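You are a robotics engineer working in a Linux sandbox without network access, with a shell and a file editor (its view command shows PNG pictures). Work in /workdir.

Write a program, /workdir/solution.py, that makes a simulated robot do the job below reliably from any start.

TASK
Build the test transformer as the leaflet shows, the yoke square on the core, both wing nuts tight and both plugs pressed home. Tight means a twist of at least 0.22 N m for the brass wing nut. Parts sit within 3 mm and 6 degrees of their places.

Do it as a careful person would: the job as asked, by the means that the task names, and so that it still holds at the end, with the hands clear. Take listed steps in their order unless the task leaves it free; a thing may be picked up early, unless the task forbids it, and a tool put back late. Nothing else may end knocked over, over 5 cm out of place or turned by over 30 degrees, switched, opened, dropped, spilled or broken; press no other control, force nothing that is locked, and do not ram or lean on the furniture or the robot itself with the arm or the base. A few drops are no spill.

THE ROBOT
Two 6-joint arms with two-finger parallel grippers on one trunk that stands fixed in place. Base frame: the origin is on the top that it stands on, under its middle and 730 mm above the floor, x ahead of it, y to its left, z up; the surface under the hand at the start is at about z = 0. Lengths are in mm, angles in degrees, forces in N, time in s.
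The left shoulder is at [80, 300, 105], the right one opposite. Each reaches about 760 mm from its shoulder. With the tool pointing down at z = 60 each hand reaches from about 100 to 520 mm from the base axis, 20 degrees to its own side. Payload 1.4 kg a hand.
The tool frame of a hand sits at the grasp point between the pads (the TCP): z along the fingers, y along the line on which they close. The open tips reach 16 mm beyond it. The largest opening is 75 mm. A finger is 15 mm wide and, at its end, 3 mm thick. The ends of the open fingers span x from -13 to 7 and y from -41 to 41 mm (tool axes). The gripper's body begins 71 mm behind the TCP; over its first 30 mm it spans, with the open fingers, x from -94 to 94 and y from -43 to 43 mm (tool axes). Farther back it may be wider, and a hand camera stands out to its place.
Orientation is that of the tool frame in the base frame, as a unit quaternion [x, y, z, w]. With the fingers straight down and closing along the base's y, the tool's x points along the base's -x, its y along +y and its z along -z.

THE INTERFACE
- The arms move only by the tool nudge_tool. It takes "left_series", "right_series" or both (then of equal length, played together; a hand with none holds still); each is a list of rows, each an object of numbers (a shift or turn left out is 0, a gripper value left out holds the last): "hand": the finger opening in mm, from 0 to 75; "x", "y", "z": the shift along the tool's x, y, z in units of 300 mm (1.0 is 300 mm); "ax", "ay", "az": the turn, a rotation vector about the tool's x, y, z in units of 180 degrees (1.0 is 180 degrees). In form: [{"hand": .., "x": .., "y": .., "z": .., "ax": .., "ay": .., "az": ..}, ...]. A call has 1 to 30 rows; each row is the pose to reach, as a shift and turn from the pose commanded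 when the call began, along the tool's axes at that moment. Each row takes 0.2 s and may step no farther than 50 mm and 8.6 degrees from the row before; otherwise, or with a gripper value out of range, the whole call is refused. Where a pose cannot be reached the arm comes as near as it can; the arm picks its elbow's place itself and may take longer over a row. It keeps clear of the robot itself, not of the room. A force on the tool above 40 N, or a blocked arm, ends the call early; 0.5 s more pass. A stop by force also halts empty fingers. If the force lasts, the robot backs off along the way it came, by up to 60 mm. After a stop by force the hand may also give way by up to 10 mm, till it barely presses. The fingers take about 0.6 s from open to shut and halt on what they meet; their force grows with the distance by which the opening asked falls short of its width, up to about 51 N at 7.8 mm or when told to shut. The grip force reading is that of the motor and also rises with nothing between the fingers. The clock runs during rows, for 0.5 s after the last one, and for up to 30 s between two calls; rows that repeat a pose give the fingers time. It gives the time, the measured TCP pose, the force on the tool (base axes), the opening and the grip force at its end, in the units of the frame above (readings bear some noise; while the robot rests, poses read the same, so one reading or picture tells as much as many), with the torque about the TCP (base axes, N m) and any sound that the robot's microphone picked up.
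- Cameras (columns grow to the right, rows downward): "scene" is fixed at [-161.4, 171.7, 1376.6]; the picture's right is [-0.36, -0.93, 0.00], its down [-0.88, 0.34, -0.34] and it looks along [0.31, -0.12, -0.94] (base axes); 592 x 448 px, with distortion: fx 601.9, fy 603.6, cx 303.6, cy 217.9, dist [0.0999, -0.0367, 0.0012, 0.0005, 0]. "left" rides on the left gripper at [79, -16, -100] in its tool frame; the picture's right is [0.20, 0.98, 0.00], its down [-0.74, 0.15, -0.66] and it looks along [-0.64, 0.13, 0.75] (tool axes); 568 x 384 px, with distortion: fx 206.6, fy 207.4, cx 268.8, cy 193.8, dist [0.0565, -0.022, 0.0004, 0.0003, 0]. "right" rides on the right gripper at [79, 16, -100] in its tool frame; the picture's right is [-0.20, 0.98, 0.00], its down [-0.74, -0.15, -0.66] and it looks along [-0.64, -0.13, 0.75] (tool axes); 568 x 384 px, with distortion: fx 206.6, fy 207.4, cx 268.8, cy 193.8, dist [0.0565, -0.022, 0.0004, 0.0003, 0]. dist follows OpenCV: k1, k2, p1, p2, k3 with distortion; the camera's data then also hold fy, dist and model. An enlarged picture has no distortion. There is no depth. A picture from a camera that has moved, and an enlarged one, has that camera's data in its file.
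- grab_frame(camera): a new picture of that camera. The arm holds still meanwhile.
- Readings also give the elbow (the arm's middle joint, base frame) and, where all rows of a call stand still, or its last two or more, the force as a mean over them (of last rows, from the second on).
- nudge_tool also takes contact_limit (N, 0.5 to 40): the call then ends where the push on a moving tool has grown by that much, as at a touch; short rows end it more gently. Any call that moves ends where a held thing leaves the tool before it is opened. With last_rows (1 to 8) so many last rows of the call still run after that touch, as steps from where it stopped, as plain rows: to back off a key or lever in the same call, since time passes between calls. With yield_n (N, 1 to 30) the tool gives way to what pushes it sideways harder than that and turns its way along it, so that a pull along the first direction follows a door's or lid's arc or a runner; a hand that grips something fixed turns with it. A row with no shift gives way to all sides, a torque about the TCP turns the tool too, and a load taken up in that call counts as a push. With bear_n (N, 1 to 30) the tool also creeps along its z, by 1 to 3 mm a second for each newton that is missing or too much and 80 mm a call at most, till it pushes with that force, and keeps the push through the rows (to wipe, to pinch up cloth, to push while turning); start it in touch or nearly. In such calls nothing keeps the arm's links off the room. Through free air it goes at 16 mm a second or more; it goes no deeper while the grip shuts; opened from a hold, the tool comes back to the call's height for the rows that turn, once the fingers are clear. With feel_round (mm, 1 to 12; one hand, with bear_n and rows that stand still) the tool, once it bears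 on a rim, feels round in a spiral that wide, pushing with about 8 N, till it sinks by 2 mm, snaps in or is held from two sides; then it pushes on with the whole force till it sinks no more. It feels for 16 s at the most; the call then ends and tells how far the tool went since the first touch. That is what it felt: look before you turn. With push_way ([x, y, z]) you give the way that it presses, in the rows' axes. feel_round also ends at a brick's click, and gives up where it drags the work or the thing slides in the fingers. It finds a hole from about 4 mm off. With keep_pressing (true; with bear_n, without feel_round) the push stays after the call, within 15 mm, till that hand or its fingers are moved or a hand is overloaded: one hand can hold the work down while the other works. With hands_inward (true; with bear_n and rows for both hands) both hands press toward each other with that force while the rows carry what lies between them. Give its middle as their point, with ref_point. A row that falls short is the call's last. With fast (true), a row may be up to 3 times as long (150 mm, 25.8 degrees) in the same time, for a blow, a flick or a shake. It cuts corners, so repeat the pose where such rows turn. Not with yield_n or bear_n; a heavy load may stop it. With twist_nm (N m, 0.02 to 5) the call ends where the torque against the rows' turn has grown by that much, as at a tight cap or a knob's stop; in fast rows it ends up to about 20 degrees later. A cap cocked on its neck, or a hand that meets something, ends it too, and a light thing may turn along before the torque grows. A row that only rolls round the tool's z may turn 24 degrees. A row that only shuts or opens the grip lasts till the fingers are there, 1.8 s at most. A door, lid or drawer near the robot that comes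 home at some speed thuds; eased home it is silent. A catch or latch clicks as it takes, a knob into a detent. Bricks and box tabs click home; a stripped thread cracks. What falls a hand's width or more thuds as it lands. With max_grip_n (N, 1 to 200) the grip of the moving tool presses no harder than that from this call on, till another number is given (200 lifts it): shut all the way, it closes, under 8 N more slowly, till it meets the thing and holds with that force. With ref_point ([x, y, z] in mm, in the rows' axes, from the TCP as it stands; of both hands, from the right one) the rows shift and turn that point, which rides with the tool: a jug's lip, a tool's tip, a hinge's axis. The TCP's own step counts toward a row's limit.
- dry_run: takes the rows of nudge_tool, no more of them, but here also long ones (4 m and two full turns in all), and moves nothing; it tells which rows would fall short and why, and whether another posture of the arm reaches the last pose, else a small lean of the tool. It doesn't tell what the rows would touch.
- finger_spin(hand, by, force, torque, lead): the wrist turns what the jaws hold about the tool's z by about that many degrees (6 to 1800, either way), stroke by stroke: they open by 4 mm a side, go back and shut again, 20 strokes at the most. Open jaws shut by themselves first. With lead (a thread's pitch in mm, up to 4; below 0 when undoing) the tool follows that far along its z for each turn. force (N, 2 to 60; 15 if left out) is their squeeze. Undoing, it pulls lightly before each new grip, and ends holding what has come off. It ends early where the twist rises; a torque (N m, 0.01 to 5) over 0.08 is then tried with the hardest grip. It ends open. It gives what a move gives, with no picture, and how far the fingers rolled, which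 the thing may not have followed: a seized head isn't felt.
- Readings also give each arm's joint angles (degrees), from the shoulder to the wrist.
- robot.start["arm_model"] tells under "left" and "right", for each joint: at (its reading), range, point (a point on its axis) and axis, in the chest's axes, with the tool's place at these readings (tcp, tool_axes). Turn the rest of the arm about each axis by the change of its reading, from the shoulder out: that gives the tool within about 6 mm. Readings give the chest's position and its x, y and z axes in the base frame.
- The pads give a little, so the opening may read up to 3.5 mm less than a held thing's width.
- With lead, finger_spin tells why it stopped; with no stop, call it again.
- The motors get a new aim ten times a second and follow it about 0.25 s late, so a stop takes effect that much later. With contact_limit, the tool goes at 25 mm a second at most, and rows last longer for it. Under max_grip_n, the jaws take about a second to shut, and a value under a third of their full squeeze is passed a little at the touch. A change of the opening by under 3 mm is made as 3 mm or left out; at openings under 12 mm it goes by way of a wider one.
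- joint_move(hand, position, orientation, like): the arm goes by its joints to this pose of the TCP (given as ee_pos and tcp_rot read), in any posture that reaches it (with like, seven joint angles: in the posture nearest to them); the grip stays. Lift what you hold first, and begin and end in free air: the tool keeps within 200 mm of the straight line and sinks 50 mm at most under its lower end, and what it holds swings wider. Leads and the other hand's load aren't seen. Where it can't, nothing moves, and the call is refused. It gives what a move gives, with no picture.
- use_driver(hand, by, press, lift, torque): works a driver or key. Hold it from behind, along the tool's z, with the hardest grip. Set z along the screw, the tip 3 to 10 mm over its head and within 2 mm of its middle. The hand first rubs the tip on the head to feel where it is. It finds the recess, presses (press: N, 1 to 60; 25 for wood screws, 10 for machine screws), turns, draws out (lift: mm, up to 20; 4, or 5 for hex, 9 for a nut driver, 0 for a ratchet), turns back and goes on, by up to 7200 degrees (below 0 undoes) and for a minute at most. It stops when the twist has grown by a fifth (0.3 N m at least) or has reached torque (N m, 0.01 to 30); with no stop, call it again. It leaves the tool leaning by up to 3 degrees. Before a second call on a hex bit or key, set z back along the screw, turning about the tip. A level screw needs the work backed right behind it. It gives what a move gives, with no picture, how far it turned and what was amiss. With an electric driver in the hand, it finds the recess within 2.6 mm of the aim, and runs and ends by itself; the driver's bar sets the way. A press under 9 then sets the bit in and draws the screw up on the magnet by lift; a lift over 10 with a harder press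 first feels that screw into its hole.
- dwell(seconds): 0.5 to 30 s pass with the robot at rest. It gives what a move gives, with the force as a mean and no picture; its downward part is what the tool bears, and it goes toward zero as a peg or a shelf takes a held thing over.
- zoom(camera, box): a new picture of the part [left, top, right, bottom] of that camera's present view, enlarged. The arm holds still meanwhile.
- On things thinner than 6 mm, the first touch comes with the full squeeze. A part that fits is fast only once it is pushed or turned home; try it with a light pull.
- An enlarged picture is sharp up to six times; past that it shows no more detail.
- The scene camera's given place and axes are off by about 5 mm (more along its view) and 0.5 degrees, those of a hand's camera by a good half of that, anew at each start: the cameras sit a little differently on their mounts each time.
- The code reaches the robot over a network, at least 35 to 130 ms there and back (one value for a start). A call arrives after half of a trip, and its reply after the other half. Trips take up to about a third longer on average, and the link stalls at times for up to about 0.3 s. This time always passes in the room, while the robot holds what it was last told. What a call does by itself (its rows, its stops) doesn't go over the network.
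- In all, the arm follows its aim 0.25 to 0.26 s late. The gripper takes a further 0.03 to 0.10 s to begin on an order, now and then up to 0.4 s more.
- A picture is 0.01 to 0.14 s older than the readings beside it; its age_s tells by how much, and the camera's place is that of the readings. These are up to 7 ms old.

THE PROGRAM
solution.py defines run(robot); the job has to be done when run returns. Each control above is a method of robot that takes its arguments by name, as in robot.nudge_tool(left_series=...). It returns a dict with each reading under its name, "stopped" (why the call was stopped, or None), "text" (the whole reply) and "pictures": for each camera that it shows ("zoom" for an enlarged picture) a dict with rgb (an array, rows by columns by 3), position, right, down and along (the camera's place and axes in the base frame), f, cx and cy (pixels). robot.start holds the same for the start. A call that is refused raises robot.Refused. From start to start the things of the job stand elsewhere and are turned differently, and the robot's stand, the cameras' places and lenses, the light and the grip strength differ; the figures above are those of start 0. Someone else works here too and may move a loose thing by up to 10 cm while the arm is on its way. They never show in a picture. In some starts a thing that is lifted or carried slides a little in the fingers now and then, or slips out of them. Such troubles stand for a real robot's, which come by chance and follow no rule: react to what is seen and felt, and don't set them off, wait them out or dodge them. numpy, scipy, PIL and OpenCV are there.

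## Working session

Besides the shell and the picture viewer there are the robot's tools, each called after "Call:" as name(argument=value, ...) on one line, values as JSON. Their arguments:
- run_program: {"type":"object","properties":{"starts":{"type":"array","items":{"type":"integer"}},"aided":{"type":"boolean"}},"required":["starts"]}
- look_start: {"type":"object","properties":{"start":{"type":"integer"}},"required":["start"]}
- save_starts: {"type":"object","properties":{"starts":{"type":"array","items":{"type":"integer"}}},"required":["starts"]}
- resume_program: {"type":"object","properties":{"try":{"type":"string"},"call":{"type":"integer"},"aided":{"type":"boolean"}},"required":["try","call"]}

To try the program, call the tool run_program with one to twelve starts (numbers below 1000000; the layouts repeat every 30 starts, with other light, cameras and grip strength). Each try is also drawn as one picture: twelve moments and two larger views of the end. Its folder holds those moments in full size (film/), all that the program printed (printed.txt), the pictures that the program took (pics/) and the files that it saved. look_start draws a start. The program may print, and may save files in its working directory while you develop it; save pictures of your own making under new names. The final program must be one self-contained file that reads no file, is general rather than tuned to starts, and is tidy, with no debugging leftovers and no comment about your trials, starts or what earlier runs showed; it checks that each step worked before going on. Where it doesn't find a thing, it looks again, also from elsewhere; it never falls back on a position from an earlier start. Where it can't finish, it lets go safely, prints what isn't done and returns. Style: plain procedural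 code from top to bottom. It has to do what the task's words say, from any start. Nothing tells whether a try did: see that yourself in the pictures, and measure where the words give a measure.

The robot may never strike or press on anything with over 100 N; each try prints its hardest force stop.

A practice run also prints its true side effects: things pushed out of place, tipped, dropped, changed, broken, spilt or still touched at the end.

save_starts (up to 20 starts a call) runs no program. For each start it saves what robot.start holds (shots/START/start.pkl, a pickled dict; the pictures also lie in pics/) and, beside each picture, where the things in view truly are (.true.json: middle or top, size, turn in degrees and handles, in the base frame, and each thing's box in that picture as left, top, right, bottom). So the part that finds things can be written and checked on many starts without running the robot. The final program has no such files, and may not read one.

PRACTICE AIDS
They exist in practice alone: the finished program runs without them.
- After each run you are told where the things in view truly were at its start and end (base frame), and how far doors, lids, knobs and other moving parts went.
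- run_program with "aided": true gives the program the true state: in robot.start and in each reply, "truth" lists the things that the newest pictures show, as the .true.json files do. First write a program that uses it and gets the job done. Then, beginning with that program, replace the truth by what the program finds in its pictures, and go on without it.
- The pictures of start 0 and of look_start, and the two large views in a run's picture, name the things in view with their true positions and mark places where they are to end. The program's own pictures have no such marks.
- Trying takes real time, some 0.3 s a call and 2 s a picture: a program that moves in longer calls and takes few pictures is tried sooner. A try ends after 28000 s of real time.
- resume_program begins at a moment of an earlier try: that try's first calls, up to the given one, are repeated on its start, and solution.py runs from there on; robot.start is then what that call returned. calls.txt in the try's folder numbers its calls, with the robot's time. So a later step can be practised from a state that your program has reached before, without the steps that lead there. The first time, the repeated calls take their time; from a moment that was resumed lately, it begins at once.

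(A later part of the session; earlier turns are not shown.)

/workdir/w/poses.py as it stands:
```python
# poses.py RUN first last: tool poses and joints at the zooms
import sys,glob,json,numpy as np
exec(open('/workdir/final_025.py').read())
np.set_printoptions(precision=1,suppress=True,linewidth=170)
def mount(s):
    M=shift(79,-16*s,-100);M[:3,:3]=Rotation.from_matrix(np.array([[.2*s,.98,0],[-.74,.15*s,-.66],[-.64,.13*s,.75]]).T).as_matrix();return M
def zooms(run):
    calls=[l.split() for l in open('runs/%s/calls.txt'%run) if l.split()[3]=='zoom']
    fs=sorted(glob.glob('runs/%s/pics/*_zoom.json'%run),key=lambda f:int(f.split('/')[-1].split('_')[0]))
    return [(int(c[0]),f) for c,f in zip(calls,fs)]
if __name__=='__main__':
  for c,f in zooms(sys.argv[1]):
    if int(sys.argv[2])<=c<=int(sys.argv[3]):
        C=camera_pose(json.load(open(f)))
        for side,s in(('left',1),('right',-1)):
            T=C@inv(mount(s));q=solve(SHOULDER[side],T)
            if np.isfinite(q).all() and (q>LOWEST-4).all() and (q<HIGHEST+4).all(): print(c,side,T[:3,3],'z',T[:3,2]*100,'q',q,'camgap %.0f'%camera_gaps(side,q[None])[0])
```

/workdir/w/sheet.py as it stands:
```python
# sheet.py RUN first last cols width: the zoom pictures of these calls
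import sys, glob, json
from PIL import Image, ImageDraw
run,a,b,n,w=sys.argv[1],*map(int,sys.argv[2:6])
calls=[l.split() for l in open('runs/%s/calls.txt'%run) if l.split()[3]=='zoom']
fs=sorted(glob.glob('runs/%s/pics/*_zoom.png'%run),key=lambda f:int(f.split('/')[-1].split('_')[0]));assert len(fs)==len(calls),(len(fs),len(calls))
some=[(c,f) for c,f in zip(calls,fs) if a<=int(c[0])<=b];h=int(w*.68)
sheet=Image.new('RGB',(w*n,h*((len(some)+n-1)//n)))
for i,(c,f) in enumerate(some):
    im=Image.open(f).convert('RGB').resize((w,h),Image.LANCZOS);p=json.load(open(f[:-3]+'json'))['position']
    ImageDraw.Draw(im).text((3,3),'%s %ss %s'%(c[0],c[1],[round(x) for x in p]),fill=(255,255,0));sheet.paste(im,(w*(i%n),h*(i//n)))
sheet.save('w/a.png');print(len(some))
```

Call:
run_program(starts=[251,252,253,254,255,256,257,258,259,260,261,262])

```text
start 251: the program ran to its end; ended at 1046 s after 525 calls; force stops 0; side effects: none; picture: runs/028_start251/film.png
truly, at the start (base frame, mm): fibre spacer middle [220.0, 75.0, 14.0], turned -90.0 degrees; red coil middle [321.0, 86.0, 35.0], turned -144.0 degrees; fibre spacer middle [220.0, -275.0, 14.0], turned -90.0 degrees; blue coil middle [371.0, -281.0, 35.0], turned 40.0 degrees; insulating plate middle [230.0, 235.0, 25.0], turned -90.0 degrees; iron yoke middle [330.0, 235.0, 23.0], turned -86.0 degrees; clamp bar middle [405.0, 170.0, 26.0], turned -90.0 degrees; brass wing nut middle [283.0, -227.0, 18.0], turned 178.0 degrees; brass wing nut middle [267.0, -441.0, 18.0], turned -25.0 degrees; lamp plug middle [318.0, -512.0, 17.0], turned -86.0 degrees; black measuring lead middle [411.0, 372.0, 2.0]; red measuring lead middle [411.0, 425.0, 2.0]; black test plug middle [542.0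, 358.0, 7.0], turned -90.0 degrees; black test plug middle [542.0, 386.0, 7.0], turned -90.0 degrees; blue antistatic t-shirt middle [585.0, -217.0, 49.0], its own corners (two of the hem, then the upper outer ends) [[493.0, -226.0, 10.0], [595.0, -198.0, 7.0], [504.0, -346.0, 17.0], [517.0, -158.0, 6.0]], the middle of its top edge [693.0, -249.0, 10.0], 12% lying open; washing basket middle [593.0, -240.0, 60.0], turned -90.0 degrees
truly, at the end (base frame, mm): fibre spacer middle [296.0, -58.0, 58.0], turned -90.0 degrees; red coil middle [287.0, -58.0, 87.0], turned -91.0 degrees; fibre spacer middle [295.0, -142.0, 58.0], turned -90.0 degrees; blue coil middle [287.0, -142.0, 87.0], turned -90.0 degrees; insulating plate middle [295.0, -100.0, 115.0], turned -90.0 degrees; iron yoke middle [294.0, -101.0, 133.0], turned -90.0 degrees; clamp bar middle [294.0, -101.0, 150.0], turned -90.0 degrees; brass wing nut middle [295.0, -190.0, 164.0], turned 127.0 degrees; brass wing nut middle [295.0, -10.0, 164.0], turned 127.0 degrees; bridging plug middle [259.0, -57.0, 117.0], turned 89.0 degrees; lamp plug middle [260.0, -142.0, 122.0], turned 90.0 degrees; red measuring lead middle [411.0, 425.0, 2.0]; black measuring lead middle [411.0, 372.0, 2.0]; yellow measuring lead middle [412.0, -572.0, 2.0]; blue measuring lead middle [411.0, -625.0, 2.0]; red test plug middle [542.0, 439.0, 7.0], turned -90.0 degrees
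The left nut has to be taken anew.
The left nut has to be placed anew.
The transformer is built.

start 252: the program ran to its end; ended at 1146 s after 510 calls; force stops 0; side effects: none; picture: runs/028_start252/film.png
truly, at the start (base frame, mm): fibre spacer middle [258.0, 99.0, 14.0], turned -169.0 degrees; red coil middle [380.0, 124.0, 35.0], turned -65.0 degrees; fibre spacer middle [277.0, -313.0, 14.0], turned -113.0 degrees; blue coil middle [391.0, -323.0, 35.0], turned -92.0 degrees; insulating plate middle [280.0, 235.0, 25.0], turned -90.0 degrees; iron yoke middle [380.0, 235.0, 23.0], turned -86.0 degrees; clamp bar middle [455.0, 170.0, 26.0], turned -90.0 degrees; brass wing nut middle [429.0, -437.0, 18.0], turned -47.0 degrees; brass wing nut middle [270.0, -440.0, 20.0], turned -60.0 degrees; bridging plug middle [323.0, -380.0, 17.0], turned -66.0 degrees; lamp plug middle [423.0, -556.0, 12.0], turned -41.0 degrees; black measuring lead middle [461.0, 372.0, 2.0]; red measuring lead middle [461.0, 425.0, 2.0]; transformer stand middle [345.0, -100.0, 89.0], turned -90.0 degrees; black test plug middle [592.0, 358.0, 7.0], turned -90.0 degrees; transformer kit board middle [365.0, -100.0, 13.0], turned -90.0 degrees
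truly, at the end (base frame, mm): red coil middle [337.0, -58.0, 87.0], turned -90.0 degrees; blue coil middle [337.0, -142.0, 87.0], turned -90.0 degrees; insulating plate middle [345.0, -100.0, 115.0], turned -90.0 degrees; iron yoke middle [345.0, -100.0, 133.0], turned -90.0 degrees; clamp bar middle [345.0, -100.0, 150.0], turned -90.0 degrees; brass wing nut middle [345.0, -10.0, 164.0], turned 98.0 degrees; brass wing nut middle [345.0, -190.0, 164.0], turned -80.0 degrees; bridging plug middle [307.0, -63.0, 120.0], turned 92.0 degrees; lamp plug middle [423.0, -557.0, 11.0], turned -40.0 degrees; red measuring lead middle [461.0, 425.0, 2.0]; black measuring lead middle [461.0, 372.0, 2.0]; yellow measuring lead middle [462.0, -572.0, 2.0]; blue measuring lead middle [461.0, -625.0, 2.0]; red test plug middle [592.0, 439.0, 7.0], turned -90.0 degrees; red test plug middle [592.0, 411.0, 7.0], turned -90.0 degrees; black test plug middle [592.0, 386.0, 7.0], turned -90.0 degrees
The yoke has to be placed anew.
The yoke has slipped out of the hand.
The bridging plug has to be taken anew.
The bridging plug has to be taken anew.
The bridging plug has to be taken anew.
The bridging plug has to be taken anew.
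Not done: bridging plug, lamp plug

start 253: the program ran to its end; ended at 982 s after 485 calls; force stops 0; side effects: none; picture: runs/028_start253/film.png
truly, at the start (base frame, mm): fibre spacer middle [291.0, 240.0, 14.0], turned -180.0 degrees; red coil middle [328.0, 149.0, 35.0], turned -91.0 degrees; fibre spacer middle [249.0, -190.0, 14.0], turned -54.0 degrees; blue coil middle [346.0, -211.0, 35.0], turned -31.0 degrees; insulating plate middle [230.0, 335.0, 25.0], turned -90.0 degrees; iron yoke middle [308.0, 337.0, 23.0], turned 121.0 degrees; clamp bar middle [405.0, 270.0, 26.0], turned -90.0 degrees; brass wing nut middle [209.0, -67.0, 18.0], turned -85.0 degrees; brass wing nut middle [362.0, -336.0, 18.0], turned -161.0 degrees; bridging plug middle [233.0, -327.0, 17.0], turned 3.0 degrees; lamp plug middle [416.0, -351.0, 17.0], turned 123.0 degrees; transformer leaflet middle [595.0, 228.0, 133.0], turned -90.0 degrees; black measuring lead middle [411.0, 472.0, 2.0]; yellow measuring lead middle [412.0, -472.0, 2.0]; black test plug middle [542.0, 458.0, 7.0], turned -90.0 degrees; yellow test plug middle [542.0, -458.0, 7.0], turned -90.0 degrees
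truly, at the end (base frame, mm): fibre spacer middle [295.0, 42.0, 58.0], turned 0.0 degrees; red coil middle [287.0, 42.0, 87.0], turned -90.0 degrees; fibre spacer middle [295.0, -42.0, 58.0], turned 90.0 degrees; blue coil middle [287.0, -42.0, 87.0], turned -90.0 degrees; insulating plate middle [295.0, 0.0, 115.0], turned 90.0 degrees; iron yoke middle [295.0, -1.0, 133.0], turned 90.0 degrees; clamp bar middle [295.0, -1.0, 150.0], turned -90.0 degrees; brass wing nut middle [295.0, -90.0, 164.0], turned -82.0 degrees; brass wing nut middle [295.0, 90.0, 164.0], turned 125.0 degrees; bridging plug middle [259.0, 43.0, 117.0], turned 90.0 degrees; lamp plug middle [259.0, -42.0, 121.0], turned 90.0 degrees; black measuring lead middle [411.0, 472.0, 2.0]; yellow measuring lead middle [412.0, -472.0, 2.0]; red measuring lead middle [411.0, 525.0, 2.0]; blue measuring lead middle [411.0, -525.0, 2.0]; black test plug middle [542.0, 458.0, 7.0], turned -90.0 degrees
The left nut has to be taken anew.
The transformer is built.

start 254: the program ran to its end; ended at 1086 s after 520 calls; force stops 0; side effects: none; picture: runs/028_start254/film.png
truly, at the start (base frame, mm): fibre spacer middle [270.0, 225.0, 14.0], turned -90.0 degrees; red coil middle [368.0, 283.0, 35.0], turned 97.0 degrees; fibre spacer middle [261.0, -99.0, 14.0], turned -72.0 degrees; blue coil middle [423.0, -143.0, 35.0], turned 13.0 degrees; insulating plate middle [280.0, 385.0, 25.0], turned -90.0 degrees; iron yoke middle [380.0, 385.0, 23.0], turned -86.0 degrees; clamp bar middle [455.0, 320.0, 26.0], turned -90.0 degrees; brass wing nut middle [285.0, -193.0, 18.0], turned -141.0 degrees; brass wing nut middle [332.0, -168.0, 18.0], turned 11.0 degrees;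 bridging plug middle [420.0, -244.0, 17.0], turned 139.0 degrees; lamp plug middle [432.0, -327.0, 17.0], turned -10.0 degrees; yellow measuring lead middle [462.0, -422.0, 2.0]; blue measuring lead middle [461.0, -475.0, 2.0]; transformer leaflet middle [645.0, 278.0, 133.0], turned -90.0 degrees; yellow test plug middle [592.0, -408.0, 7.0], turned -90.0 degrees; black measuring lead middle [461.0, 522.0, 2.0]
truly, at the end (base frame, mm): fibre spacer middle [345.0, 92.0, 58.0], turned -180.0 degrees; red coil middle [337.0, 92.0, 87.0], turned -90.0 degrees; fibre spacer middle [345.0, 8.0, 58.0], turned 0.0 degrees; blue coil middle [337.0, 8.0, 87.0], turned -90.0 degrees; insulating plate middle [345.0, 50.0, 115.0], turned 90.0 degrees; iron yoke middle [345.0, 49.0, 133.0], turned 90.0 degrees; clamp bar middle [344.0, 49.0, 150.0], turned 90.0 degrees; brass wing nut middle [345.0, -40.0, 164.0], turned 98.0 degrees; brass wing nut middle [345.0, 140.0, 164.0], turned 36.0 degrees; bridging plug middle [309.0, 92.0, 117.0], turned 90.0 degrees; lamp plug middle [309.0, 8.0, 122.0], turned 90.0 degrees; yellow measuring lead middle [462.0, -422.0, 2.0]; blue measuring lead middle [461.0, -475.0, 2.0]; black measuring lead middle [461.0, 522.0, 2.0]; red measuring lead middle [461.0, 575.0, 2.0]; yellow test plug middle [592.0, -436.0, 7.0], turned -90.0 degrees
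The left nut has to be taken anew.
The left nut has to be placed anew.
The left nut has to be taken anew.
The right nut has to be taken anew.
The right nut has to be taken anew.
The transformer is built.

start 255: the program ran to its end; ended at 1051 s after 527 calls; force stops 0; side effects: none; picture: runs/028_start255/film.png
truly, at the start (base frame, mm): fibre spacer middle [221.0, 261.0, 14.0], turned -134.0 degrees; red coil middle [346.0, 271.0, 35.0], turned 9.0 degrees; fibre spacer middle [211.0, -159.0, 14.0], turned 74.0 degrees; blue coil middle [377.0, -161.0, 35.0], turned 16.0 degrees; insulating plate middle [230.0, 385.0, 25.0], turned -90.0 degrees; iron yoke middle [330.0, 385.0, 23.0], turned -86.0 degrees; clamp bar middle [405.0, 320.0, 26.0], turned -90.0 degrees; brass wing nut middle [236.0, -293.0, 18.0], turned 64.0 degrees; brass wing nut middle [365.0, -257.0, 18.0], turned -42.0 degrees; bridging plug middle [361.0, -75.0, 17.0], turned 4.0 degrees; lamp plug middle [328.0, -372.0, 17.0], turned 25.0 degrees; yellow measuring lead middle [412.0, -422.0, 2.0]; transformer leaflet middle [595.0, 278.0, 133.0], turned -90.0 degrees; blue measuring lead middle [411.0, -475.0, 2.0]; blue test plug middle [542.0, -461.0, 7.0], turned -90.0 degrees; black measuring lead middle [411.0, 522.0, 2.0]
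truly, at the end (base frame, mm): fibre spacer middle [295.0, 92.0, 58.0], turned 90.0 degrees; red coil middle [287.0, 92.0, 87.0], turned -90.0 degrees; fibre spacer middle [295.0, 8.0, 58.0], turned 180.0 degrees; blue coil middle [287.0, 8.0, 87.0], turned -90.0 degrees; insulating plate middle [295.0, 50.0, 115.0], turned 90.0 degrees; iron yoke middle [294.0, 49.0, 133.0], turned 90.0 degrees; clamp bar middle [295.0, 50.0, 150.0], turned 89.0 degrees; brass wing nut middle [295.0, -40.0, 164.0], turned 127.0 degrees; brass wing nut middle [295.0, 140.0, 164.0], turned 126.0 degrees; bridging plug middle [259.0, 92.0, 117.0], turned 90.0 degrees; lamp plug middle [259.0, 8.0, 121.0], turned 90.0 degrees; yellow measuring lead middle [412.0, -422.0, 2.0]; blue measuring lead middle [411.0, -475.0, 2.0]; black measuring lead middle [411.0, 522.0, 2.0]; red measuring lead middle [411.0, 575.0, 2.0]; yellow test plug middle [542.0, -436.0, 7.0], turned -90.0 degrees
The right nut has to be taken anew.
The transformer is built.

start 256: the program ran to its end; ended at 1169 s after 557 calls; force stops 0; side effects: none; picture: runs/028_start256/film.png
truly, at the start (base frame, mm): fibre spacer middle [270.0, 225.0, 14.0], turned -90.0 degrees; red coil middle [380.0, 207.0, 35.0], turned 106.0 degrees; fibre spacer middle [257.0, -152.0, 14.0], turned -41.0 degrees; blue coil middle [489.0, -325.0, 35.0], turned 121.0 degrees; insulating plate middle [280.0, 385.0, 25.0], turned -90.0 degrees; iron yoke middle [376.0, 350.0, 23.0], turned 134.0 degrees; clamp bar middle [455.0, 320.0, 26.0], turned -90.0 degrees; brass wing nut middle [283.0, -296.0, 18.0], turned -20.0 degrees; brass wing nut middle [347.0, -211.0, 18.0], turned 37.0 degrees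; bridging plug middle [326.0, -281.0, 17.0], turned 158.0 degrees; lamp plug middle [492.0, -88.0, 17.0], turned 63.0 degrees; yellow measuring lead middle [462.0, -422.0, 2.0]; blue measuring lead middle [461.0, -475.0, 2.0]; transformer leaflet middle [645.0, 278.0, 133.0], turned -90.0 degrees; yellow test plug middle [592.0, -408.0, 7.0], turned -90.0 degrees; black measuring lead middle [461.0, 522.0, 2.0]
truly, at the end (base frame, mm): fibre spacer middle [345.0, 92.0, 58.0], turned 180.0 degrees; red coil middle [337.0, 92.0, 87.0], turned -90.0 degrees; fibre spacer middle [344.0, 9.0, 58.0], turned 90.0 degrees; blue coil middle [337.0, 8.0, 87.0], turned -91.0 degrees; insulating plate middle [345.0, 50.0, 115.0], turned 90.0 degrees; iron yoke middle [344.0, 50.0, 133.0], turned 90.0 degrees; clamp bar middle [344.0, 50.0, 150.0], turned 89.0 degrees; brass wing nut middle [344.0, -40.0, 164.0], turned 100.0 degrees; brass wing nut middle [345.0, 140.0, 164.0], turned 37.0 degrees; bridging plug middle [309.0, 93.0, 117.0], turned 90.0 degrees; lamp plug middle [309.0, 9.0, 122.0], turned 89.0 degrees; yellow measuring lead middle [462.0, -422.0, 2.0]; blue measuring lead middle [461.0, -475.0, 2.0]; black measuring lead middle [461.0, 522.0, 2.0]; red measuring lead middle [461.0, 575.0, 2.0]; yellow test plug middle [592.0, -436.0, 7.0], turned -90.0 degrees
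The bar has to be placed anew.
The bar has slipped out of the hand.
The left nut has to be taken anew.
The transformer is built.

start 257: the program ran to its end; ended at 1127 s after 504 calls; force stops 0; side effects: none; picture: runs/028_start257/film.png
truly, at the start (base frame, mm): fibre spacer middle [270.0, 175.0, 14.0], turned -90.0 degrees; red coil middle [387.0, 196.0, 35.0], turned -67.0 degrees; fibre spacer middle [432.0, -287.0, 14.0], turned -97.0 degrees; blue coil middle [327.0, -172.0, 35.0], turned -18.0 degrees; insulating plate middle [280.0, 335.0, 25.0], turned -90.0 degrees; iron yoke middle [395.0, 307.0, 23.0], turned 80.0 degrees; clamp bar middle [455.0, 270.0, 26.0], turned -90.0 degrees; brass wing nut middle [297.0, -264.0, 18.0], turned -45.0 degrees; brass wing nut middle [403.0, -133.0, 18.0], turned -19.0 degrees; bridging plug middle [257.0, -131.0, 17.0], turned 26.0 degrees; lamp plug middle [361.0, -439.0, 17.0], turned -50.0 degrees; black measuring lead middle [461.0, 472.0, 2.0]; yellow measuring lead middle [462.0, -472.0, 2.0]; transformer leaflet middle [645.0, 228.0, 133.0], turned -90.0 degrees; red measuring lead middle [461.0, 525.0, 2.0]; blue measuring lead middle [461.0, -525.0, 2.0]
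truly, at the end (base frame, mm): fibre spacer middle [345.0, 42.0, 58.0], turned -180.0 degrees; red coil middle [337.0, 42.0, 87.0], turned -91.0 degrees; fibre spacer middle [345.0, -42.0, 58.0], turned 90.0 degrees; blue coil middle [337.0, -42.0, 87.0], turned -90.0 degrees; insulating plate middle [345.0, 0.0, 115.0], turned -90.0 degrees; iron yoke middle [345.0, -1.0, 133.0], turned 90.0 degrees; clamp bar middle [344.0, -1.0, 150.0], turned -90.0 degrees; brass wing nut middle [345.0, 90.0, 164.0], turned -50.0 degrees; brass wing nut middle [345.0, -90.0, 164.0], turned 98.0 degrees; bridging plug middle [309.0, 43.0, 117.0], turned 89.0 degrees; lamp plug middle [309.0, -43.0, 121.0], turned 90.0 degrees; black measuring lead middle [461.0, 472.0, 2.0]; yellow measuring lead middle [462.0, -472.0, 2.0]; red measuring lead middle [461.0, 525.0, 2.0]; blue measuring lead middle [461.0, -525.0, 2.0]; yellow test plug middle [592.0, -458.0, 7.0], turned -90.0 degrees
The red coil has to be taken anew.
The red coil has to be taken anew.
The left nut has to be taken anew.
The transformer is built.

start 258: the program ran to its end; ended at 1227 s after 568 calls; force stops 0; side effects: none; picture: runs/028_start258/film.png
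truly, at the start (base frame, mm): fibre spacer middle [220.0, 125.0, 14.0], turned -90.0 degrees; red coil middle [293.0, 134.0, 35.0], turned 7.0 degrees; fibre spacer middle [242.0, -204.0, 14.0], turned 71.0 degrees; blue coil middle [335.0, -261.0, 35.0], turned -157.0 degrees; insulating plate middle [230.0, 285.0, 25.0], turned -90.0 degrees; iron yoke middle [330.0, 285.0, 23.0], turned -86.0 degrees; clamp bar middle [405.0, 220.0, 26.0], turned -90.0 degrees; brass wing nut middle [220.0, -281.0, 18.0], turned 83.0 degrees; brass wing nut middle [236.0, -377.0, 18.0], turned -93.0 degrees; bridging plug middle [352.0, -335.0, 17.0], turned 179.0 degrees; lamp plug middle [432.0, -328.0, 17.0], turned -61.0 degrees; black measuring lead middle [411.0, 422.0, 2.0]; red measuring lead middle [411.0, 475.0, 2.0]; transformer leaflet middle [595.0, 178.0, 133.0], turned -90.0 degrees; black test plug middle [542.0, 436.0, 7.0], turned -90.0 degrees; washing basket middle [593.0, -190.0, 60.0], turned -90.0 degrees
truly, at the end (base frame, mm): fibre spacer middle [295.0, -8.0, 58.0], turned 180.0 degrees; red coil middle [287.0, -8.0, 87.0], turned -90.0 degrees; fibre spacer middle [294.0, -92.0, 58.0], turned 180.0 degrees; blue coil middle [287.0, -92.0, 87.0], turned -90.0 degrees; insulating plate middle [295.0, -50.0, 115.0], turned -90.0 degrees; iron yoke middle [294.0, -51.0, 133.0], turned -90.0 degrees; clamp bar middle [294.0, -51.0, 150.0], turned -90.0 degrees; brass wing nut middle [295.0, -140.0, 164.0], turned 125.0 degrees; bridging plug middle [259.0, -8.0, 117.0], turned 90.0 degrees; lamp plug middle [259.0, -92.0, 121.0], turned 90.0 degrees; black measuring lead middle [411.0, 422.0, 2.0]; red measuring lead middle [411.0, 475.0, 2.0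]; yellow measuring lead middle [412.0, -522.0, 2.0]; blue measuring lead middle [411.0, -575.0, 2.0]; black test plug middle [542.0, 436.0, 7.0], turned -90.0 degrees; red test plug middle [542.0, 461.0, 7.0], turned -90.0 degrees
The left nut has to be taken anew.
The left nut has to be placed anew.
The transformer is built.

start 259: the program ran to its end; ended at 1251 s after 663 calls; force stops 0; side effects: none; picture: runs/028_start259/film.png
truly, at the start (base frame, mm): fibre spacer middle [270.0, 175.0, 14.0], turned -90.0 degrees; red coil middle [375.0, 173.0, 35.0], turned -102.0 degrees; fibre spacer middle [260.0, -190.0, 14.0], turned 92.0 degrees; blue coil middle [412.0, -150.0, 35.0], turned 89.0 degrees; insulating plate middle [280.0, 335.0, 25.0], turned -90.0 degrees; iron yoke middle [395.0, 307.0, 23.0], turned -89.0 degrees; clamp bar middle [455.0, 270.0, 26.0], turned -90.0 degrees; brass wing nut middle [304.0, -298.0, 18.0], turned -91.0 degrees; brass wing nut middle [426.0, -250.0, 18.0], turned -95.0 degrees; bridging plug middle [317.0, -157.0, 17.0], turned 114.0 degrees; lamp plug middle [416.0, -401.0, 17.0], turned 159.0 degrees; black measuring lead middle [461.0, 472.0, 2.0]; yellow measuring lead middle [462.0, -472.0, 2.0]; transformer leaflet middle [645.0, 228.0, 133.0], turned -90.0 degrees; red measuring lead middle [461.0, 525.0, 2.0]; blue measuring lead middle [461.0, -525.0, 2.0]
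truly, at the end (base frame, mm): fibre spacer middle [346.0, 42.0, 58.0], turned 180.0 degrees; red coil middle [338.0, 42.0, 87.0], turned -90.0 degrees; fibre spacer middle [345.0, -42.0, 58.0], turned -180.0 degrees; blue coil middle [338.0, -42.0, 87.0], turned -90.0 degrees; insulating plate middle [345.0, 0.0, 115.0], turned -90.0 degrees; iron yoke middle [344.0, -1.0, 133.0], turned 90.0 degrees; clamp bar middle [346.0, -1.0, 150.0], turned -90.0 degrees; brass wing nut middle [345.0, -90.0, 164.0], turned 102.0 degrees; brass wing nut middle [345.0, 90.0, 164.0], turned 128.0 degrees; bridging plug middle [310.0, 42.0, 117.0], turned 90.0 degrees; lamp plug middle [310.0, -42.0, 121.0], turned 90.0 degrees; black measuring lead middle [461.0, 472.0, 2.0]; yellow measuring lead middle [462.0, -472.0, 2.0]; red measuring lead middle [461.0, 525.0, 2.0]; blue measuring lead middle [461.0, -525.0, 2.0]; yellow test plug middle [592.0, -458.0, 7.0], turned -90.0 degrees
The right spacer has to be taken anew.
The bar has to be placed anew.
The bar has to be placed anew.
The left nut has to be taken anew.
The transformer is built.

start 260: the program ran to its end; ended at 1041 s after 495 calls; force stops 0; side effects: none; picture: runs/028_start260/film.png
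truly, at the start (base frame, mm): fibre spacer middle [266.0, 253.0, 14.0], turned 77.0 degrees; red coil middle [390.0, 304.0, 35.0], turned -18.0 degrees; fibre spacer middle [260.0, -109.0, 14.0], turned 48.0 degrees; blue coil middle [354.0, -63.0, 35.0], turned -107.0 degrees; insulating plate middle [280.0, 435.0, 25.0], turned -90.0 degrees; iron yoke middle [380.0, 435.0, 23.0], turned -86.0 degrees; clamp bar middle [455.0, 370.0, 26.0], turned -90.0 degrees; brass wing nut middle [431.0, -30.0, 18.0], turned 93.0 degrees; brass wing nut middle [276.0, -183.0, 18.0], turned -83.0 degrees; bridging plug middle [408.0, -157.0, 17.0], turned -5.0 degrees; lamp plug middle [427.0, -292.0, 17.0], turned -30.0 degrees; yellow measuring lead middle [462.0, -372.0, 2.0]; blue measuring lead middle [461.0, -425.0, 2.0]; black measuring lead middle [461.0, 572.0, 2.0]; red measuring lead middle [461.0, 625.0, 2.0]; yellow test plug middle [592.0, -358.0, 7.0], turned -90.0 degrees
truly, at the end (base frame, mm): fibre spacer middle [345.0, 142.0, 58.0], turned 90.0 degrees; red coil middle [337.0, 142.0, 87.0], turned -90.0 degrees; fibre spacer middle [345.0, 58.0, 58.0], turned -180.0 degrees; blue coil middle [337.0, 58.0, 87.0], turned -90.0 degrees; insulating plate middle [345.0, 100.0, 115.0], turned 90.0 degrees; iron yoke middle [345.0, 100.0, 133.0], turned 91.0 degrees; clamp bar middle [345.0, 100.0, 150.0], turned 90.0 degrees; brass wing nut middle [345.0, 190.0, 164.0], turned 71.0 degrees; brass wing nut middle [345.0, 10.0, 164.0], turned 99.0 degrees; bridging plug middle [309.0, 142.0, 117.0], turned 90.0 degrees; lamp plug middle [309.0, 58.0, 121.0], turned 90.0 degrees; blue measuring lead middle [461.0, -425.0, 2.0]; yellow measuring lead middle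 [462.0, -372.0, 2.0]; black measuring lead middle [461.0, 572.0, 2.0]; red measuring lead middle [461.0, 625.0, 2.0]; transformer stand middle [345.0, 100.0, 89.0], turned -90.0 degrees
The blue coil has to be taken anew.
The left nut has to be taken anew.
The left nut has to be taken anew.
The right nut has to be taken anew.
The bridging plug has to be taken anew.
The transformer is built.

start 261: the program ran to its end; ended at 911 s after 467 calls; force stops 0; side effects: none; picture: runs/028_start261/film.png
truly, at the start (base frame, mm): fibre spacer middle [267.0, 185.0, 14.0], turned 157.0 degrees; red coil middle [339.0, 162.0, 35.0], turned 0.0 degrees; fibre spacer middle [270.0, -225.0, 14.0], turned -90.0 degrees; blue coil middle [387.0, -261.0, 35.0], turned -68.0 degrees; insulating plate middle [280.0, 285.0, 25.0], turned -90.0 degrees; iron yoke middle [350.0, 268.0, 23.0], turned -100.0 degrees; clamp bar middle [455.0, 220.0, 26.0], turned -90.0 degrees; brass wing nut middle [337.0, -377.0, 18.0], turned -169.0 degrees; brass wing nut middle [336.0, -324.0, 18.0], turned -178.0 degrees; bridging plug middle [406.0, -338.0, 17.0], turned 149.0 degrees; lamp plug middle [472.0, -342.0, 17.0], turned -54.0 degrees; black measuring lead middle [461.0, 422.0, 2.0]; red measuring lead middle [461.0, 475.0, 2.0]; black test plug middle [592.0, 408.0, 7.0], turned -90.0 degrees; black test plug middle [592.0, 436.0, 7.0], turned -90.0 degrees; transformer stand middle [345.0, -50.0, 89.0], turned -90.0 degrees
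truly, at the end (base frame, mm): fibre spacer middle [345.0, -8.0, 58.0], turned 90.0 degrees; red coil middle [337.0, -8.0, 87.0], turned -90.0 degrees; fibre spacer middle [345.0, -92.0, 58.0], turned -90.0 degrees; blue coil middle [337.0, -92.0, 87.0], turned -90.0 degrees; insulating plate middle [345.0, -50.0, 115.0], turned 90.0 degrees; iron yoke middle [344.0, -50.0, 133.0], turned -90.0 degrees; clamp bar middle [345.0, -51.0, 150.0], turned -90.0 degrees; brass wing nut middle [345.0, -140.0, 164.0], turned 96.0 degrees; bridging plug middle [309.0, -8.0, 117.0], turned 90.0 degrees; lamp plug middle [309.0, -92.0, 122.0], turned 90.0 degrees; black measuring lead middle [461.0, 422.0, 2.0]; red measuring lead middle [461.0, 475.0, 2.0]; yellow measuring lead middle [462.0, -522.0, 2.0]; blue measuring lead middle [461.0, -575.0, 2.0]; black test plug middle [592.0, 436.0, 7.0], turned -90.0 degrees; red test plug middle [592.0, 461.0, 7.0], turned -90.0 degrees
The transformer is built.

start 262: the program ran to its end; ended at 928 s after 461 calls; force stops 0; side effects: none; picture: runs/028_start262/film.png
truly, at the start (base frame, mm): fibre spacer middle [270.0, 75.0, 14.0], turned -90.0 degrees; red coil middle [358.0, 92.0, 35.0], turned -65.0 degrees; fibre spacer middle [258.0, -301.0, 14.0], turned 93.0 degrees; blue coil middle [357.0, -292.0, 35.0], turned -110.0 degrees; insulating plate middle [280.0, 235.0, 25.0], turned -90.0 degrees; iron yoke middle [380.0, 235.0, 23.0], turned -86.0 degrees; clamp bar middle [455.0, 170.0, 26.0], turned -90.0 degrees; brass wing nut middle [270.0, -370.0, 20.0], turned -120.0 degrees; brass wing nut middle [314.0, -386.0, 18.0], turned 66.0 degrees; bridging plug middle [405.0, -411.0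, 17.0], turned -170.0 degrees; lamp plug middle [427.0, -461.0, 17.0], turned -64.0 degrees; black measuring lead middle [461.0, 372.0, 2.0]; red measuring lead middle [461.0, 425.0, 2.0]; transformer stand middle [345.0, -100.0, 89.0], turned -90.0 degrees; transformer kit board middle [365.0, -100.0, 13.0], turned -90.0 degrees; black test plug middle [592.0, 358.0, 7.0], turned -90.0 degrees
truly, at the end (base frame, mm): fibre spacer middle [345.0, -58.0, 58.0], turned 180.0 degrees; red coil middle [337.0, -58.0, 87.0], turned -90.0 degrees; fibre spacer middle [345.0, -142.0, 58.0], turned -90.0 degrees; blue coil middle [337.0, -142.0, 87.0], turned -90.0 degrees; insulating plate middle [345.0, -100.0, 115.0], turned -90.0 degrees; iron yoke middle [345.0, -99.0, 133.0], turned -90.0 degrees; clamp bar middle [345.0, -99.0, 150.0], turned -90.0 degrees; brass wing nut middle [345.0, -10.0, 164.0], turned -83.0 degrees; brass wing nut middle [345.0, -190.0, 164.0], turned 68.0 degrees; bridging plug middle [309.0, -58.0, 117.0], turned 90.0 degrees; lamp plug middle [309.0, -143.0, 121.0], turned 90.0 degrees; red measuring lead middle [461.0, 425.0, 2.0]; black measuring lead middle [461.0, 372.0, 2.0]; yellow measuring lead middle [462.0, -572.0, 2.0]; blue measuring lead middle [461.0, -625.0, 2.0]; red test plug middle [592.0, 439.0, 7.0], turned -90.0 degrees
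The transformer is built.
```

```bash
cd /workdir; cat w/ends.py; python3 w/ends.py 028_start258:295:-50 028_start261:345:-50 028_start256:345:50 028_start259:345:0; cp w/a.png w/ends.png; tail -75 runs/028_start252/calls.txt | awk '{printf "%s:%s:%s ",$1,$2,substr($4,1,1)}'; python3 w/sheet.py 028_start252 440 510 6 320
```

```text
# contact sheet: for each start, the last picture that looks at each stud
import sys, glob, json, numpy as np
from PIL import Image, ImageDraw
tiles=[]
for arg in sys.argv[1:]:
    run,x,y=arg.split(':');x,y=float(x),float(y)
    for s in (1,-1):
        best=None
        for f in sorted(glob.glob('runs/%s/pics/*_zoom.json'%run)):
            j=json.load(open(f));im=Image.open(f[:-4]+'png')
            d=np.array([x,y+90*s,162])-j['position']
            c=np.array([d@j['right'],d@j['down'],d@j['along']])
            u=c[:2]/c[2]*j['f']+(j['cx'],j['cy'])
            if 0<c[2]<230 and np.abs(u-np.array(im.size)/2).max()<70 and j['f']/c[2]>2.2: best=(f,im,u,j['f']/c[2])
        f,im,u,k=best;r=34*k
        t=im.crop((int(u[0]-r),int(u[1]-r),int(u[0]+r),int(u[1]+r))).resize((300,300),Image.LANCZOS)
        ImageDraw.Draw(t).text((4,4),'%s %s %s'%(run,'left' if s>0 else 'right',f.split('/')[-1][:3]),fill=(255,255,0));tiles.append(t)
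n=4;sheet=Image.new('RGB',(300*n,300*((len(tiles)+n-1)//n)))
for i,t in enumerate(tiles): sheet.paste(t,(300*(i%n),300*(i//n)))
sheet.save('w/a.png')
436:954.7:n 437:987.8:n 438:988.0:z 439:994.7:n 440:994.8:z 441:1001.2:n 442:1001.3:z 443:1006.5:n 444:1006.6:z 445:1012.5:n 446:1012.6:z 447:1017.3:n 448:1017.5:z 449:1027.3:n 450:1028.1:n 451:1028.2:z 452:1033.3:n 453:1033.4:z 454:1037.7:n 455:1037.9:z 456:1042.2:n 457:1042.3:z 458:1048.1:n 459:1048.2:z 460:1055.0:n 461:1056.9:n 462:1057.0:z 463:1058.9:n 464:1059.0:z 465:1060.9:n 466:1061.0:z 467:1063.1:n 468:1063.2:z 469:1065.3:n 470:1065.4:z 471:1068.9:n 472:1072.8:n 473:1073.0:z 474:1075.0:n 475:1075.2:z 476:1077.0:n 477:1077.2:z 478:1079.0:n 479:1079.2:z 480:1081.3:n 481:1081.4:z 482:1083.3:n 483:1083.5:z 484:1087.8:n 485:1113.0:n 486:1113.2:z 487:1115.1:n 488:1115.2:z 489:1117.1:n 490:1117.3:z 491:1119.2:n 492:1119.3:z 493:1121.4:n 494:1121.5:z 495:1123.4:n 496:1123.5:z 497:1126.7:n 498:1130.4:n 499:1130.5:z 500:1132.9:n 501:1133.0:z 502:1135.1:n 503:1135.2:z 504:1137.1:n 505:1137.2:z 506:1139.3:n 507:1139.5:z 508:1141.6:n 509:1141.7:z 510:1145.8:n 33
```

View /workdir/w/ends.png

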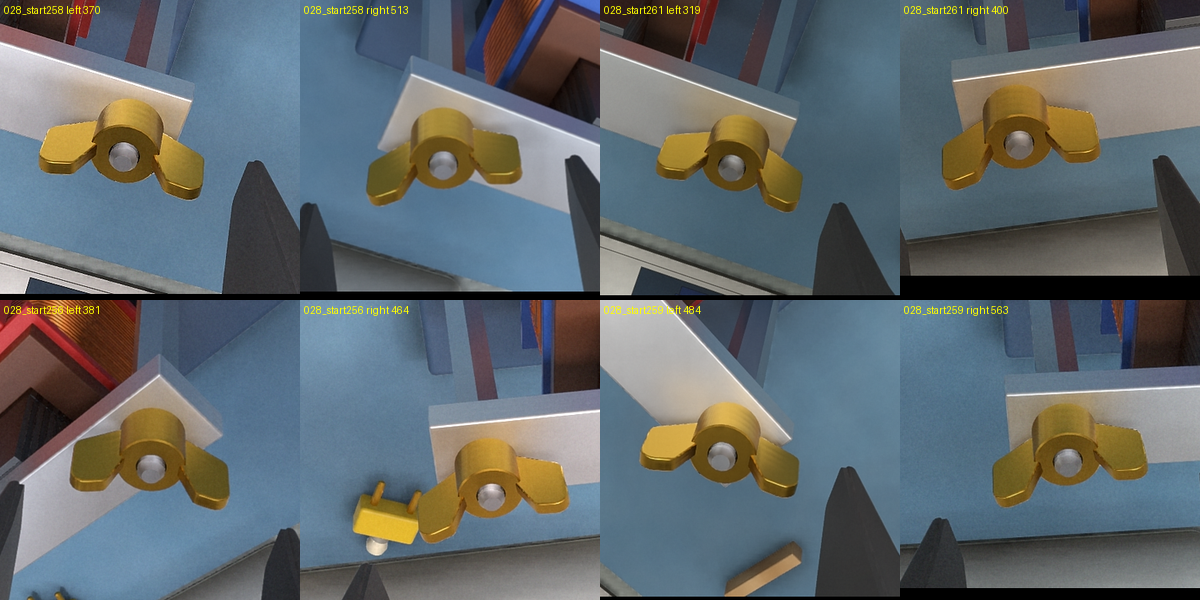

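View /workdir/w/a.png

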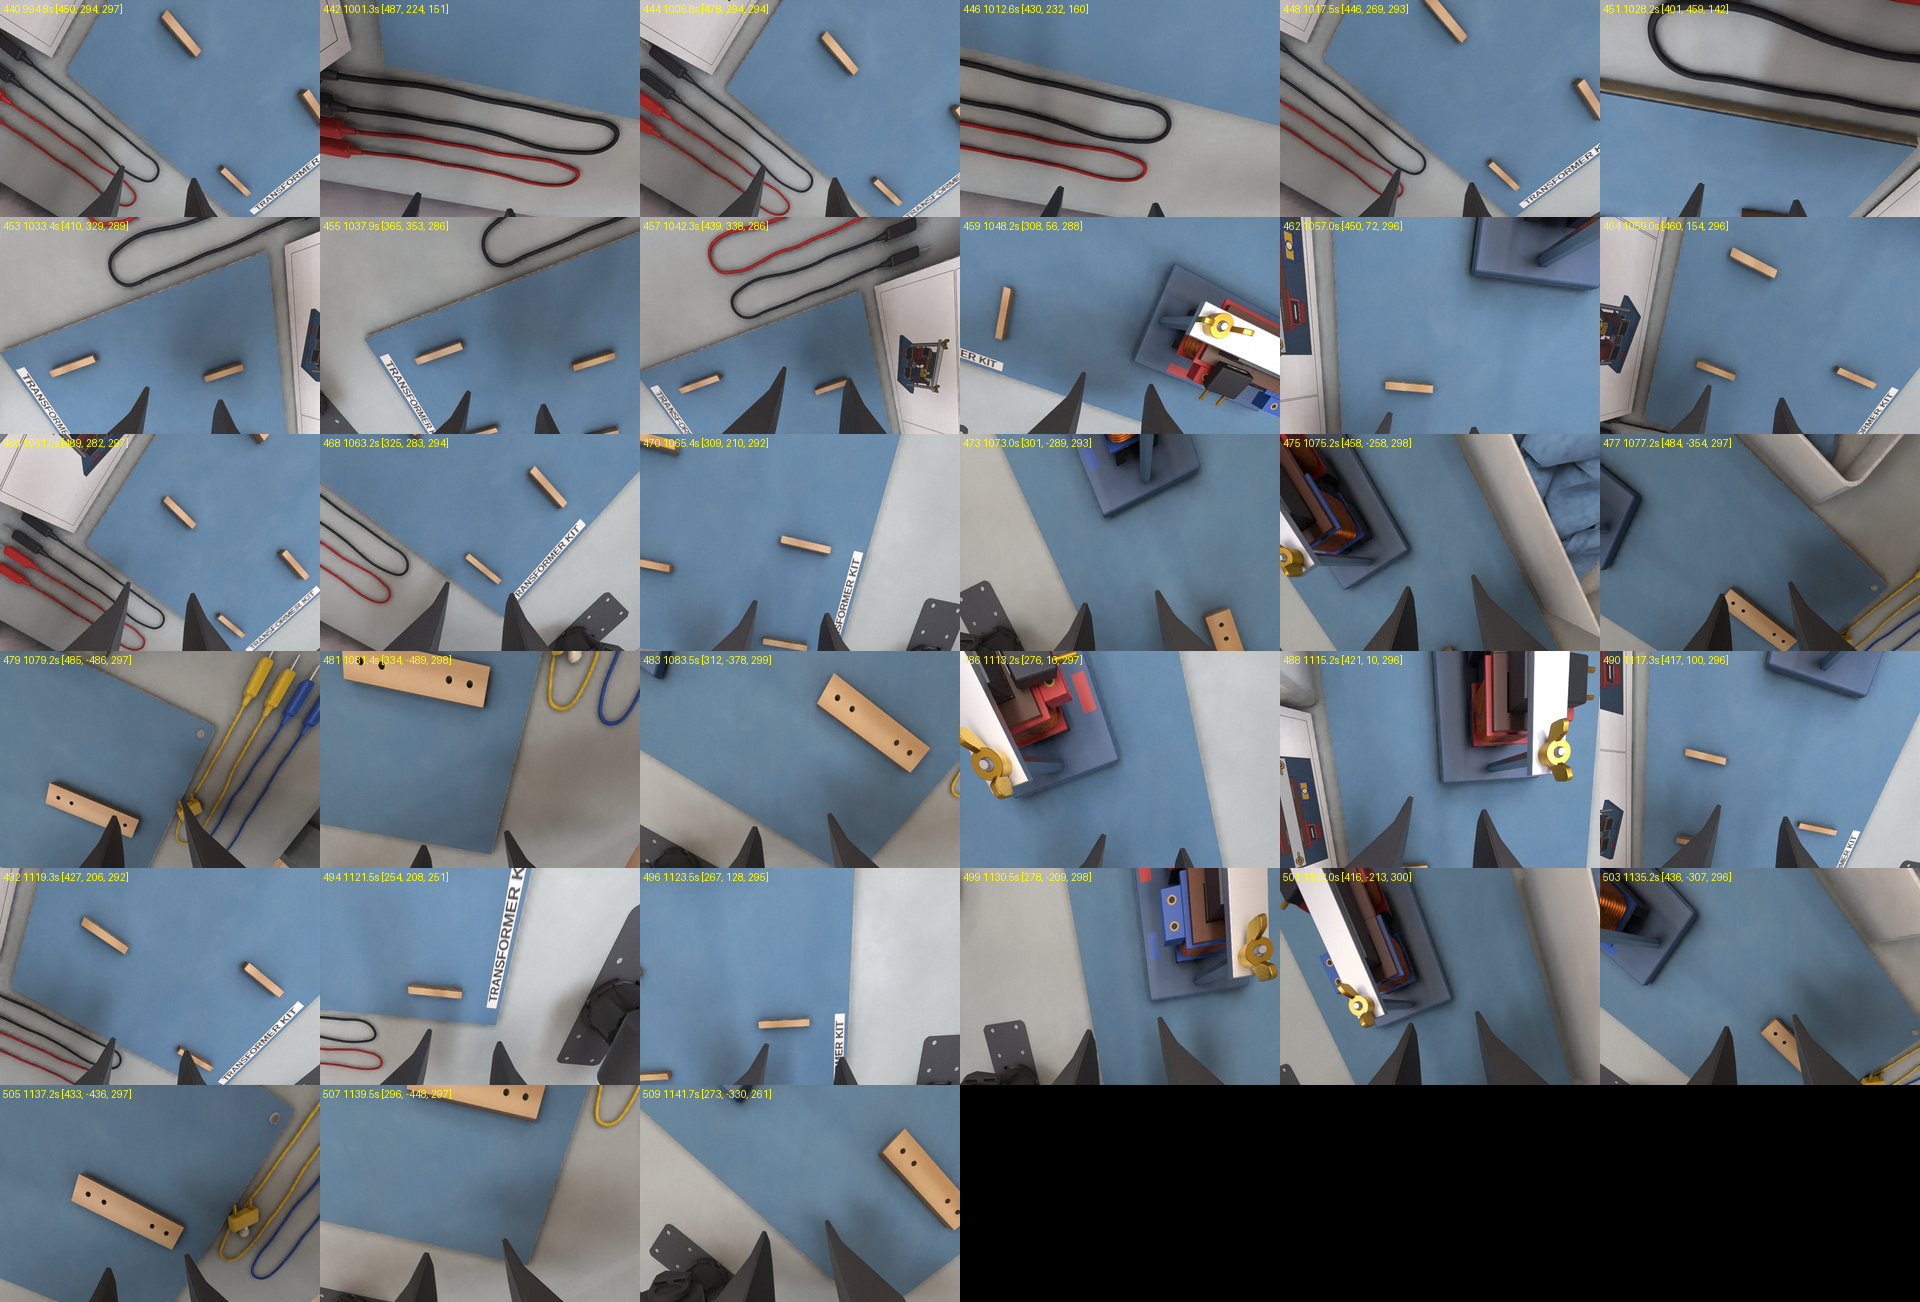

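```bash
cd /workdir; sed -n 385,440p runs/028_start252/calls.txt | awk '{printf "%s:%s:%s ",$1,$2,substr($4,1,1)}'; python3 w/sheet.py 028_start252 384 438 6 320; python3 w/poses.py 028_start252 395 438 | cut -c1-140
```

```text
385:828.0:z 386:830.2:n 387:831.0:n 388:832.3:n 389:833.7:n 390:833.9:z 391:840.6:n 392:840.7:z 393:845.9:n 394:849.5:n 395:849.6:z 396:854.1:n 397:858.7:n 398:858.9:z 399:868.2:n 400:871.8:n 401:871.9:z 402:880.1:n 403:887.0:n 404:887.8:n 405:887.9:z 406:897.2:n 407:897.3:z 408:908.6:n 409:908.8:z 410:914.5:n 411:914.6:z 412:921.5:n 413:923.3:n 414:923.5:z 415:925.4:n 416:925.5:z 417:927.4:n 418:927.5:z 419:929.6:n 420:929.8:z 421:931.9:n 422:932.0:z 423:935.5:n 424:939.5:n 425:939.6:z 426:941.7:n 427:941.9:z 428:944.0:n 429:944.1:z 430:946.0:n 431:946.1:z 432:948.2:n 433:948.4:z 434:950.3:n 435:950.4:z 436:954.7:n 437:987.8:n 438:988.0:z 439:994.7:n 440:994.8:z 22
395 right [294.8 -91.1 213.4] z [ 52.   52.6 -67.3] q [ 39.9 -22.   22.5  41.9   4.   -2.8] camgap 123
398 left [303.2 -53.2 223.4] z [ 37.8 -59.8 -70.7] q [-54.4   5.3  -4.5  44.2  -2.4  -1.7] camgap 194
401 right [293.2 -89.9 212.9] z [ 52.1  52.7 -67.2] q [ 40.5 -22.2  22.7  41.8   3.6  -2.5] camgap 123
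405 left [286.8 -65.  172.5] z [ 30.4  -4.3 -95.2] q [-69.7  24.2 -20.8  77.8  15.7 104.3] camgap 249
407 left [211.3 -30.7 176.3] z [ 19.8  -5.6 -97.9] q [-76.9  12.4  -8.   79.9  10.4 100.4] camgap 241
409 left [ 277.6 -121.7  158.5] z [ 48.3   0.5 -87.5] q [-77.   38.7 -35.4  79.9  28.2  94. ] camgap 220
411 left [218.1   1.  178. ] z [ 19.3  -2.2 -98.1] q [-74.6   9.3  -5.   81.5  10.4  92.3] camgap 222
414 left [444.2 112.  175.2] z [  2.7 -34.2 -93.9] q [-13.2  26.6 -24.   81.1 -19.1 -99.8] camgap 263
416 left [436.  202.5 179.4] z [  9.3 -23.1 -96.8] q [  -2.8   16.7  -13.2   80.4  -13.1 -106.4] camgap 277
418 left [438.4 310.6 173.5] z [ 20.6 -27.3 -94. ] q [  15.9   12.2   -4.2   74.5  -18.6 -105.3] camgap 280
420 left [295.  312.4 171.9] z [ 20.  -26.8 -94.2] q [ 27.2 -15.6  22.9  79.3 -19.2 -92.9] camgap 225
422 left [295.2 239.  167.4] z [  6.5 -41.8 -90.6] q [ 12.2  -9.1  21.1  79.6 -24.9 -80.1] camgap 207
425 right [ 280.9 -303.7  167.2] z [  9.7  49.1 -86.6] q [-32.   -5.7  20.8  86.5  27.9  68.1] camgap 178
427 right [ 433.7 -272.7  171. ] z [ 15.2  47.3 -86.8] q [-14.6  16.   -4.3  76.4  29.7  94.5] camgap 254
429 right [ 441.6 -378.7  178.2] z [ 18.3  24.1 -95.3] q [-25.   18.5 -14.4  81.9  17.2 105.3] camgap 272
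431 right [ 438.3 -498.1  176.9] z [ 23.9  17.2 -95.6] q [-39.5  27.5 -27.   84.9  16.6 107. ] camgap 271
433 right [ 274.4 -496.9  185.1] z [ 18.    7.4 -98.1] q [-57.3  -0.8   4.4  84.4  11.1 101.3] camgap 257
435 right [ 265.6 -396.5  181. ] z [ 20.7  21.6 -95.4] q [-48.9 -11.6  16.9  86.3  17.3  86.9] camgap 214
438 left [428.7 347.6  85. ] z [  4.5  39.  -92. ] q [  3.7  17.9   2.2  65.6  22.7 -91. ] camgap 281
```

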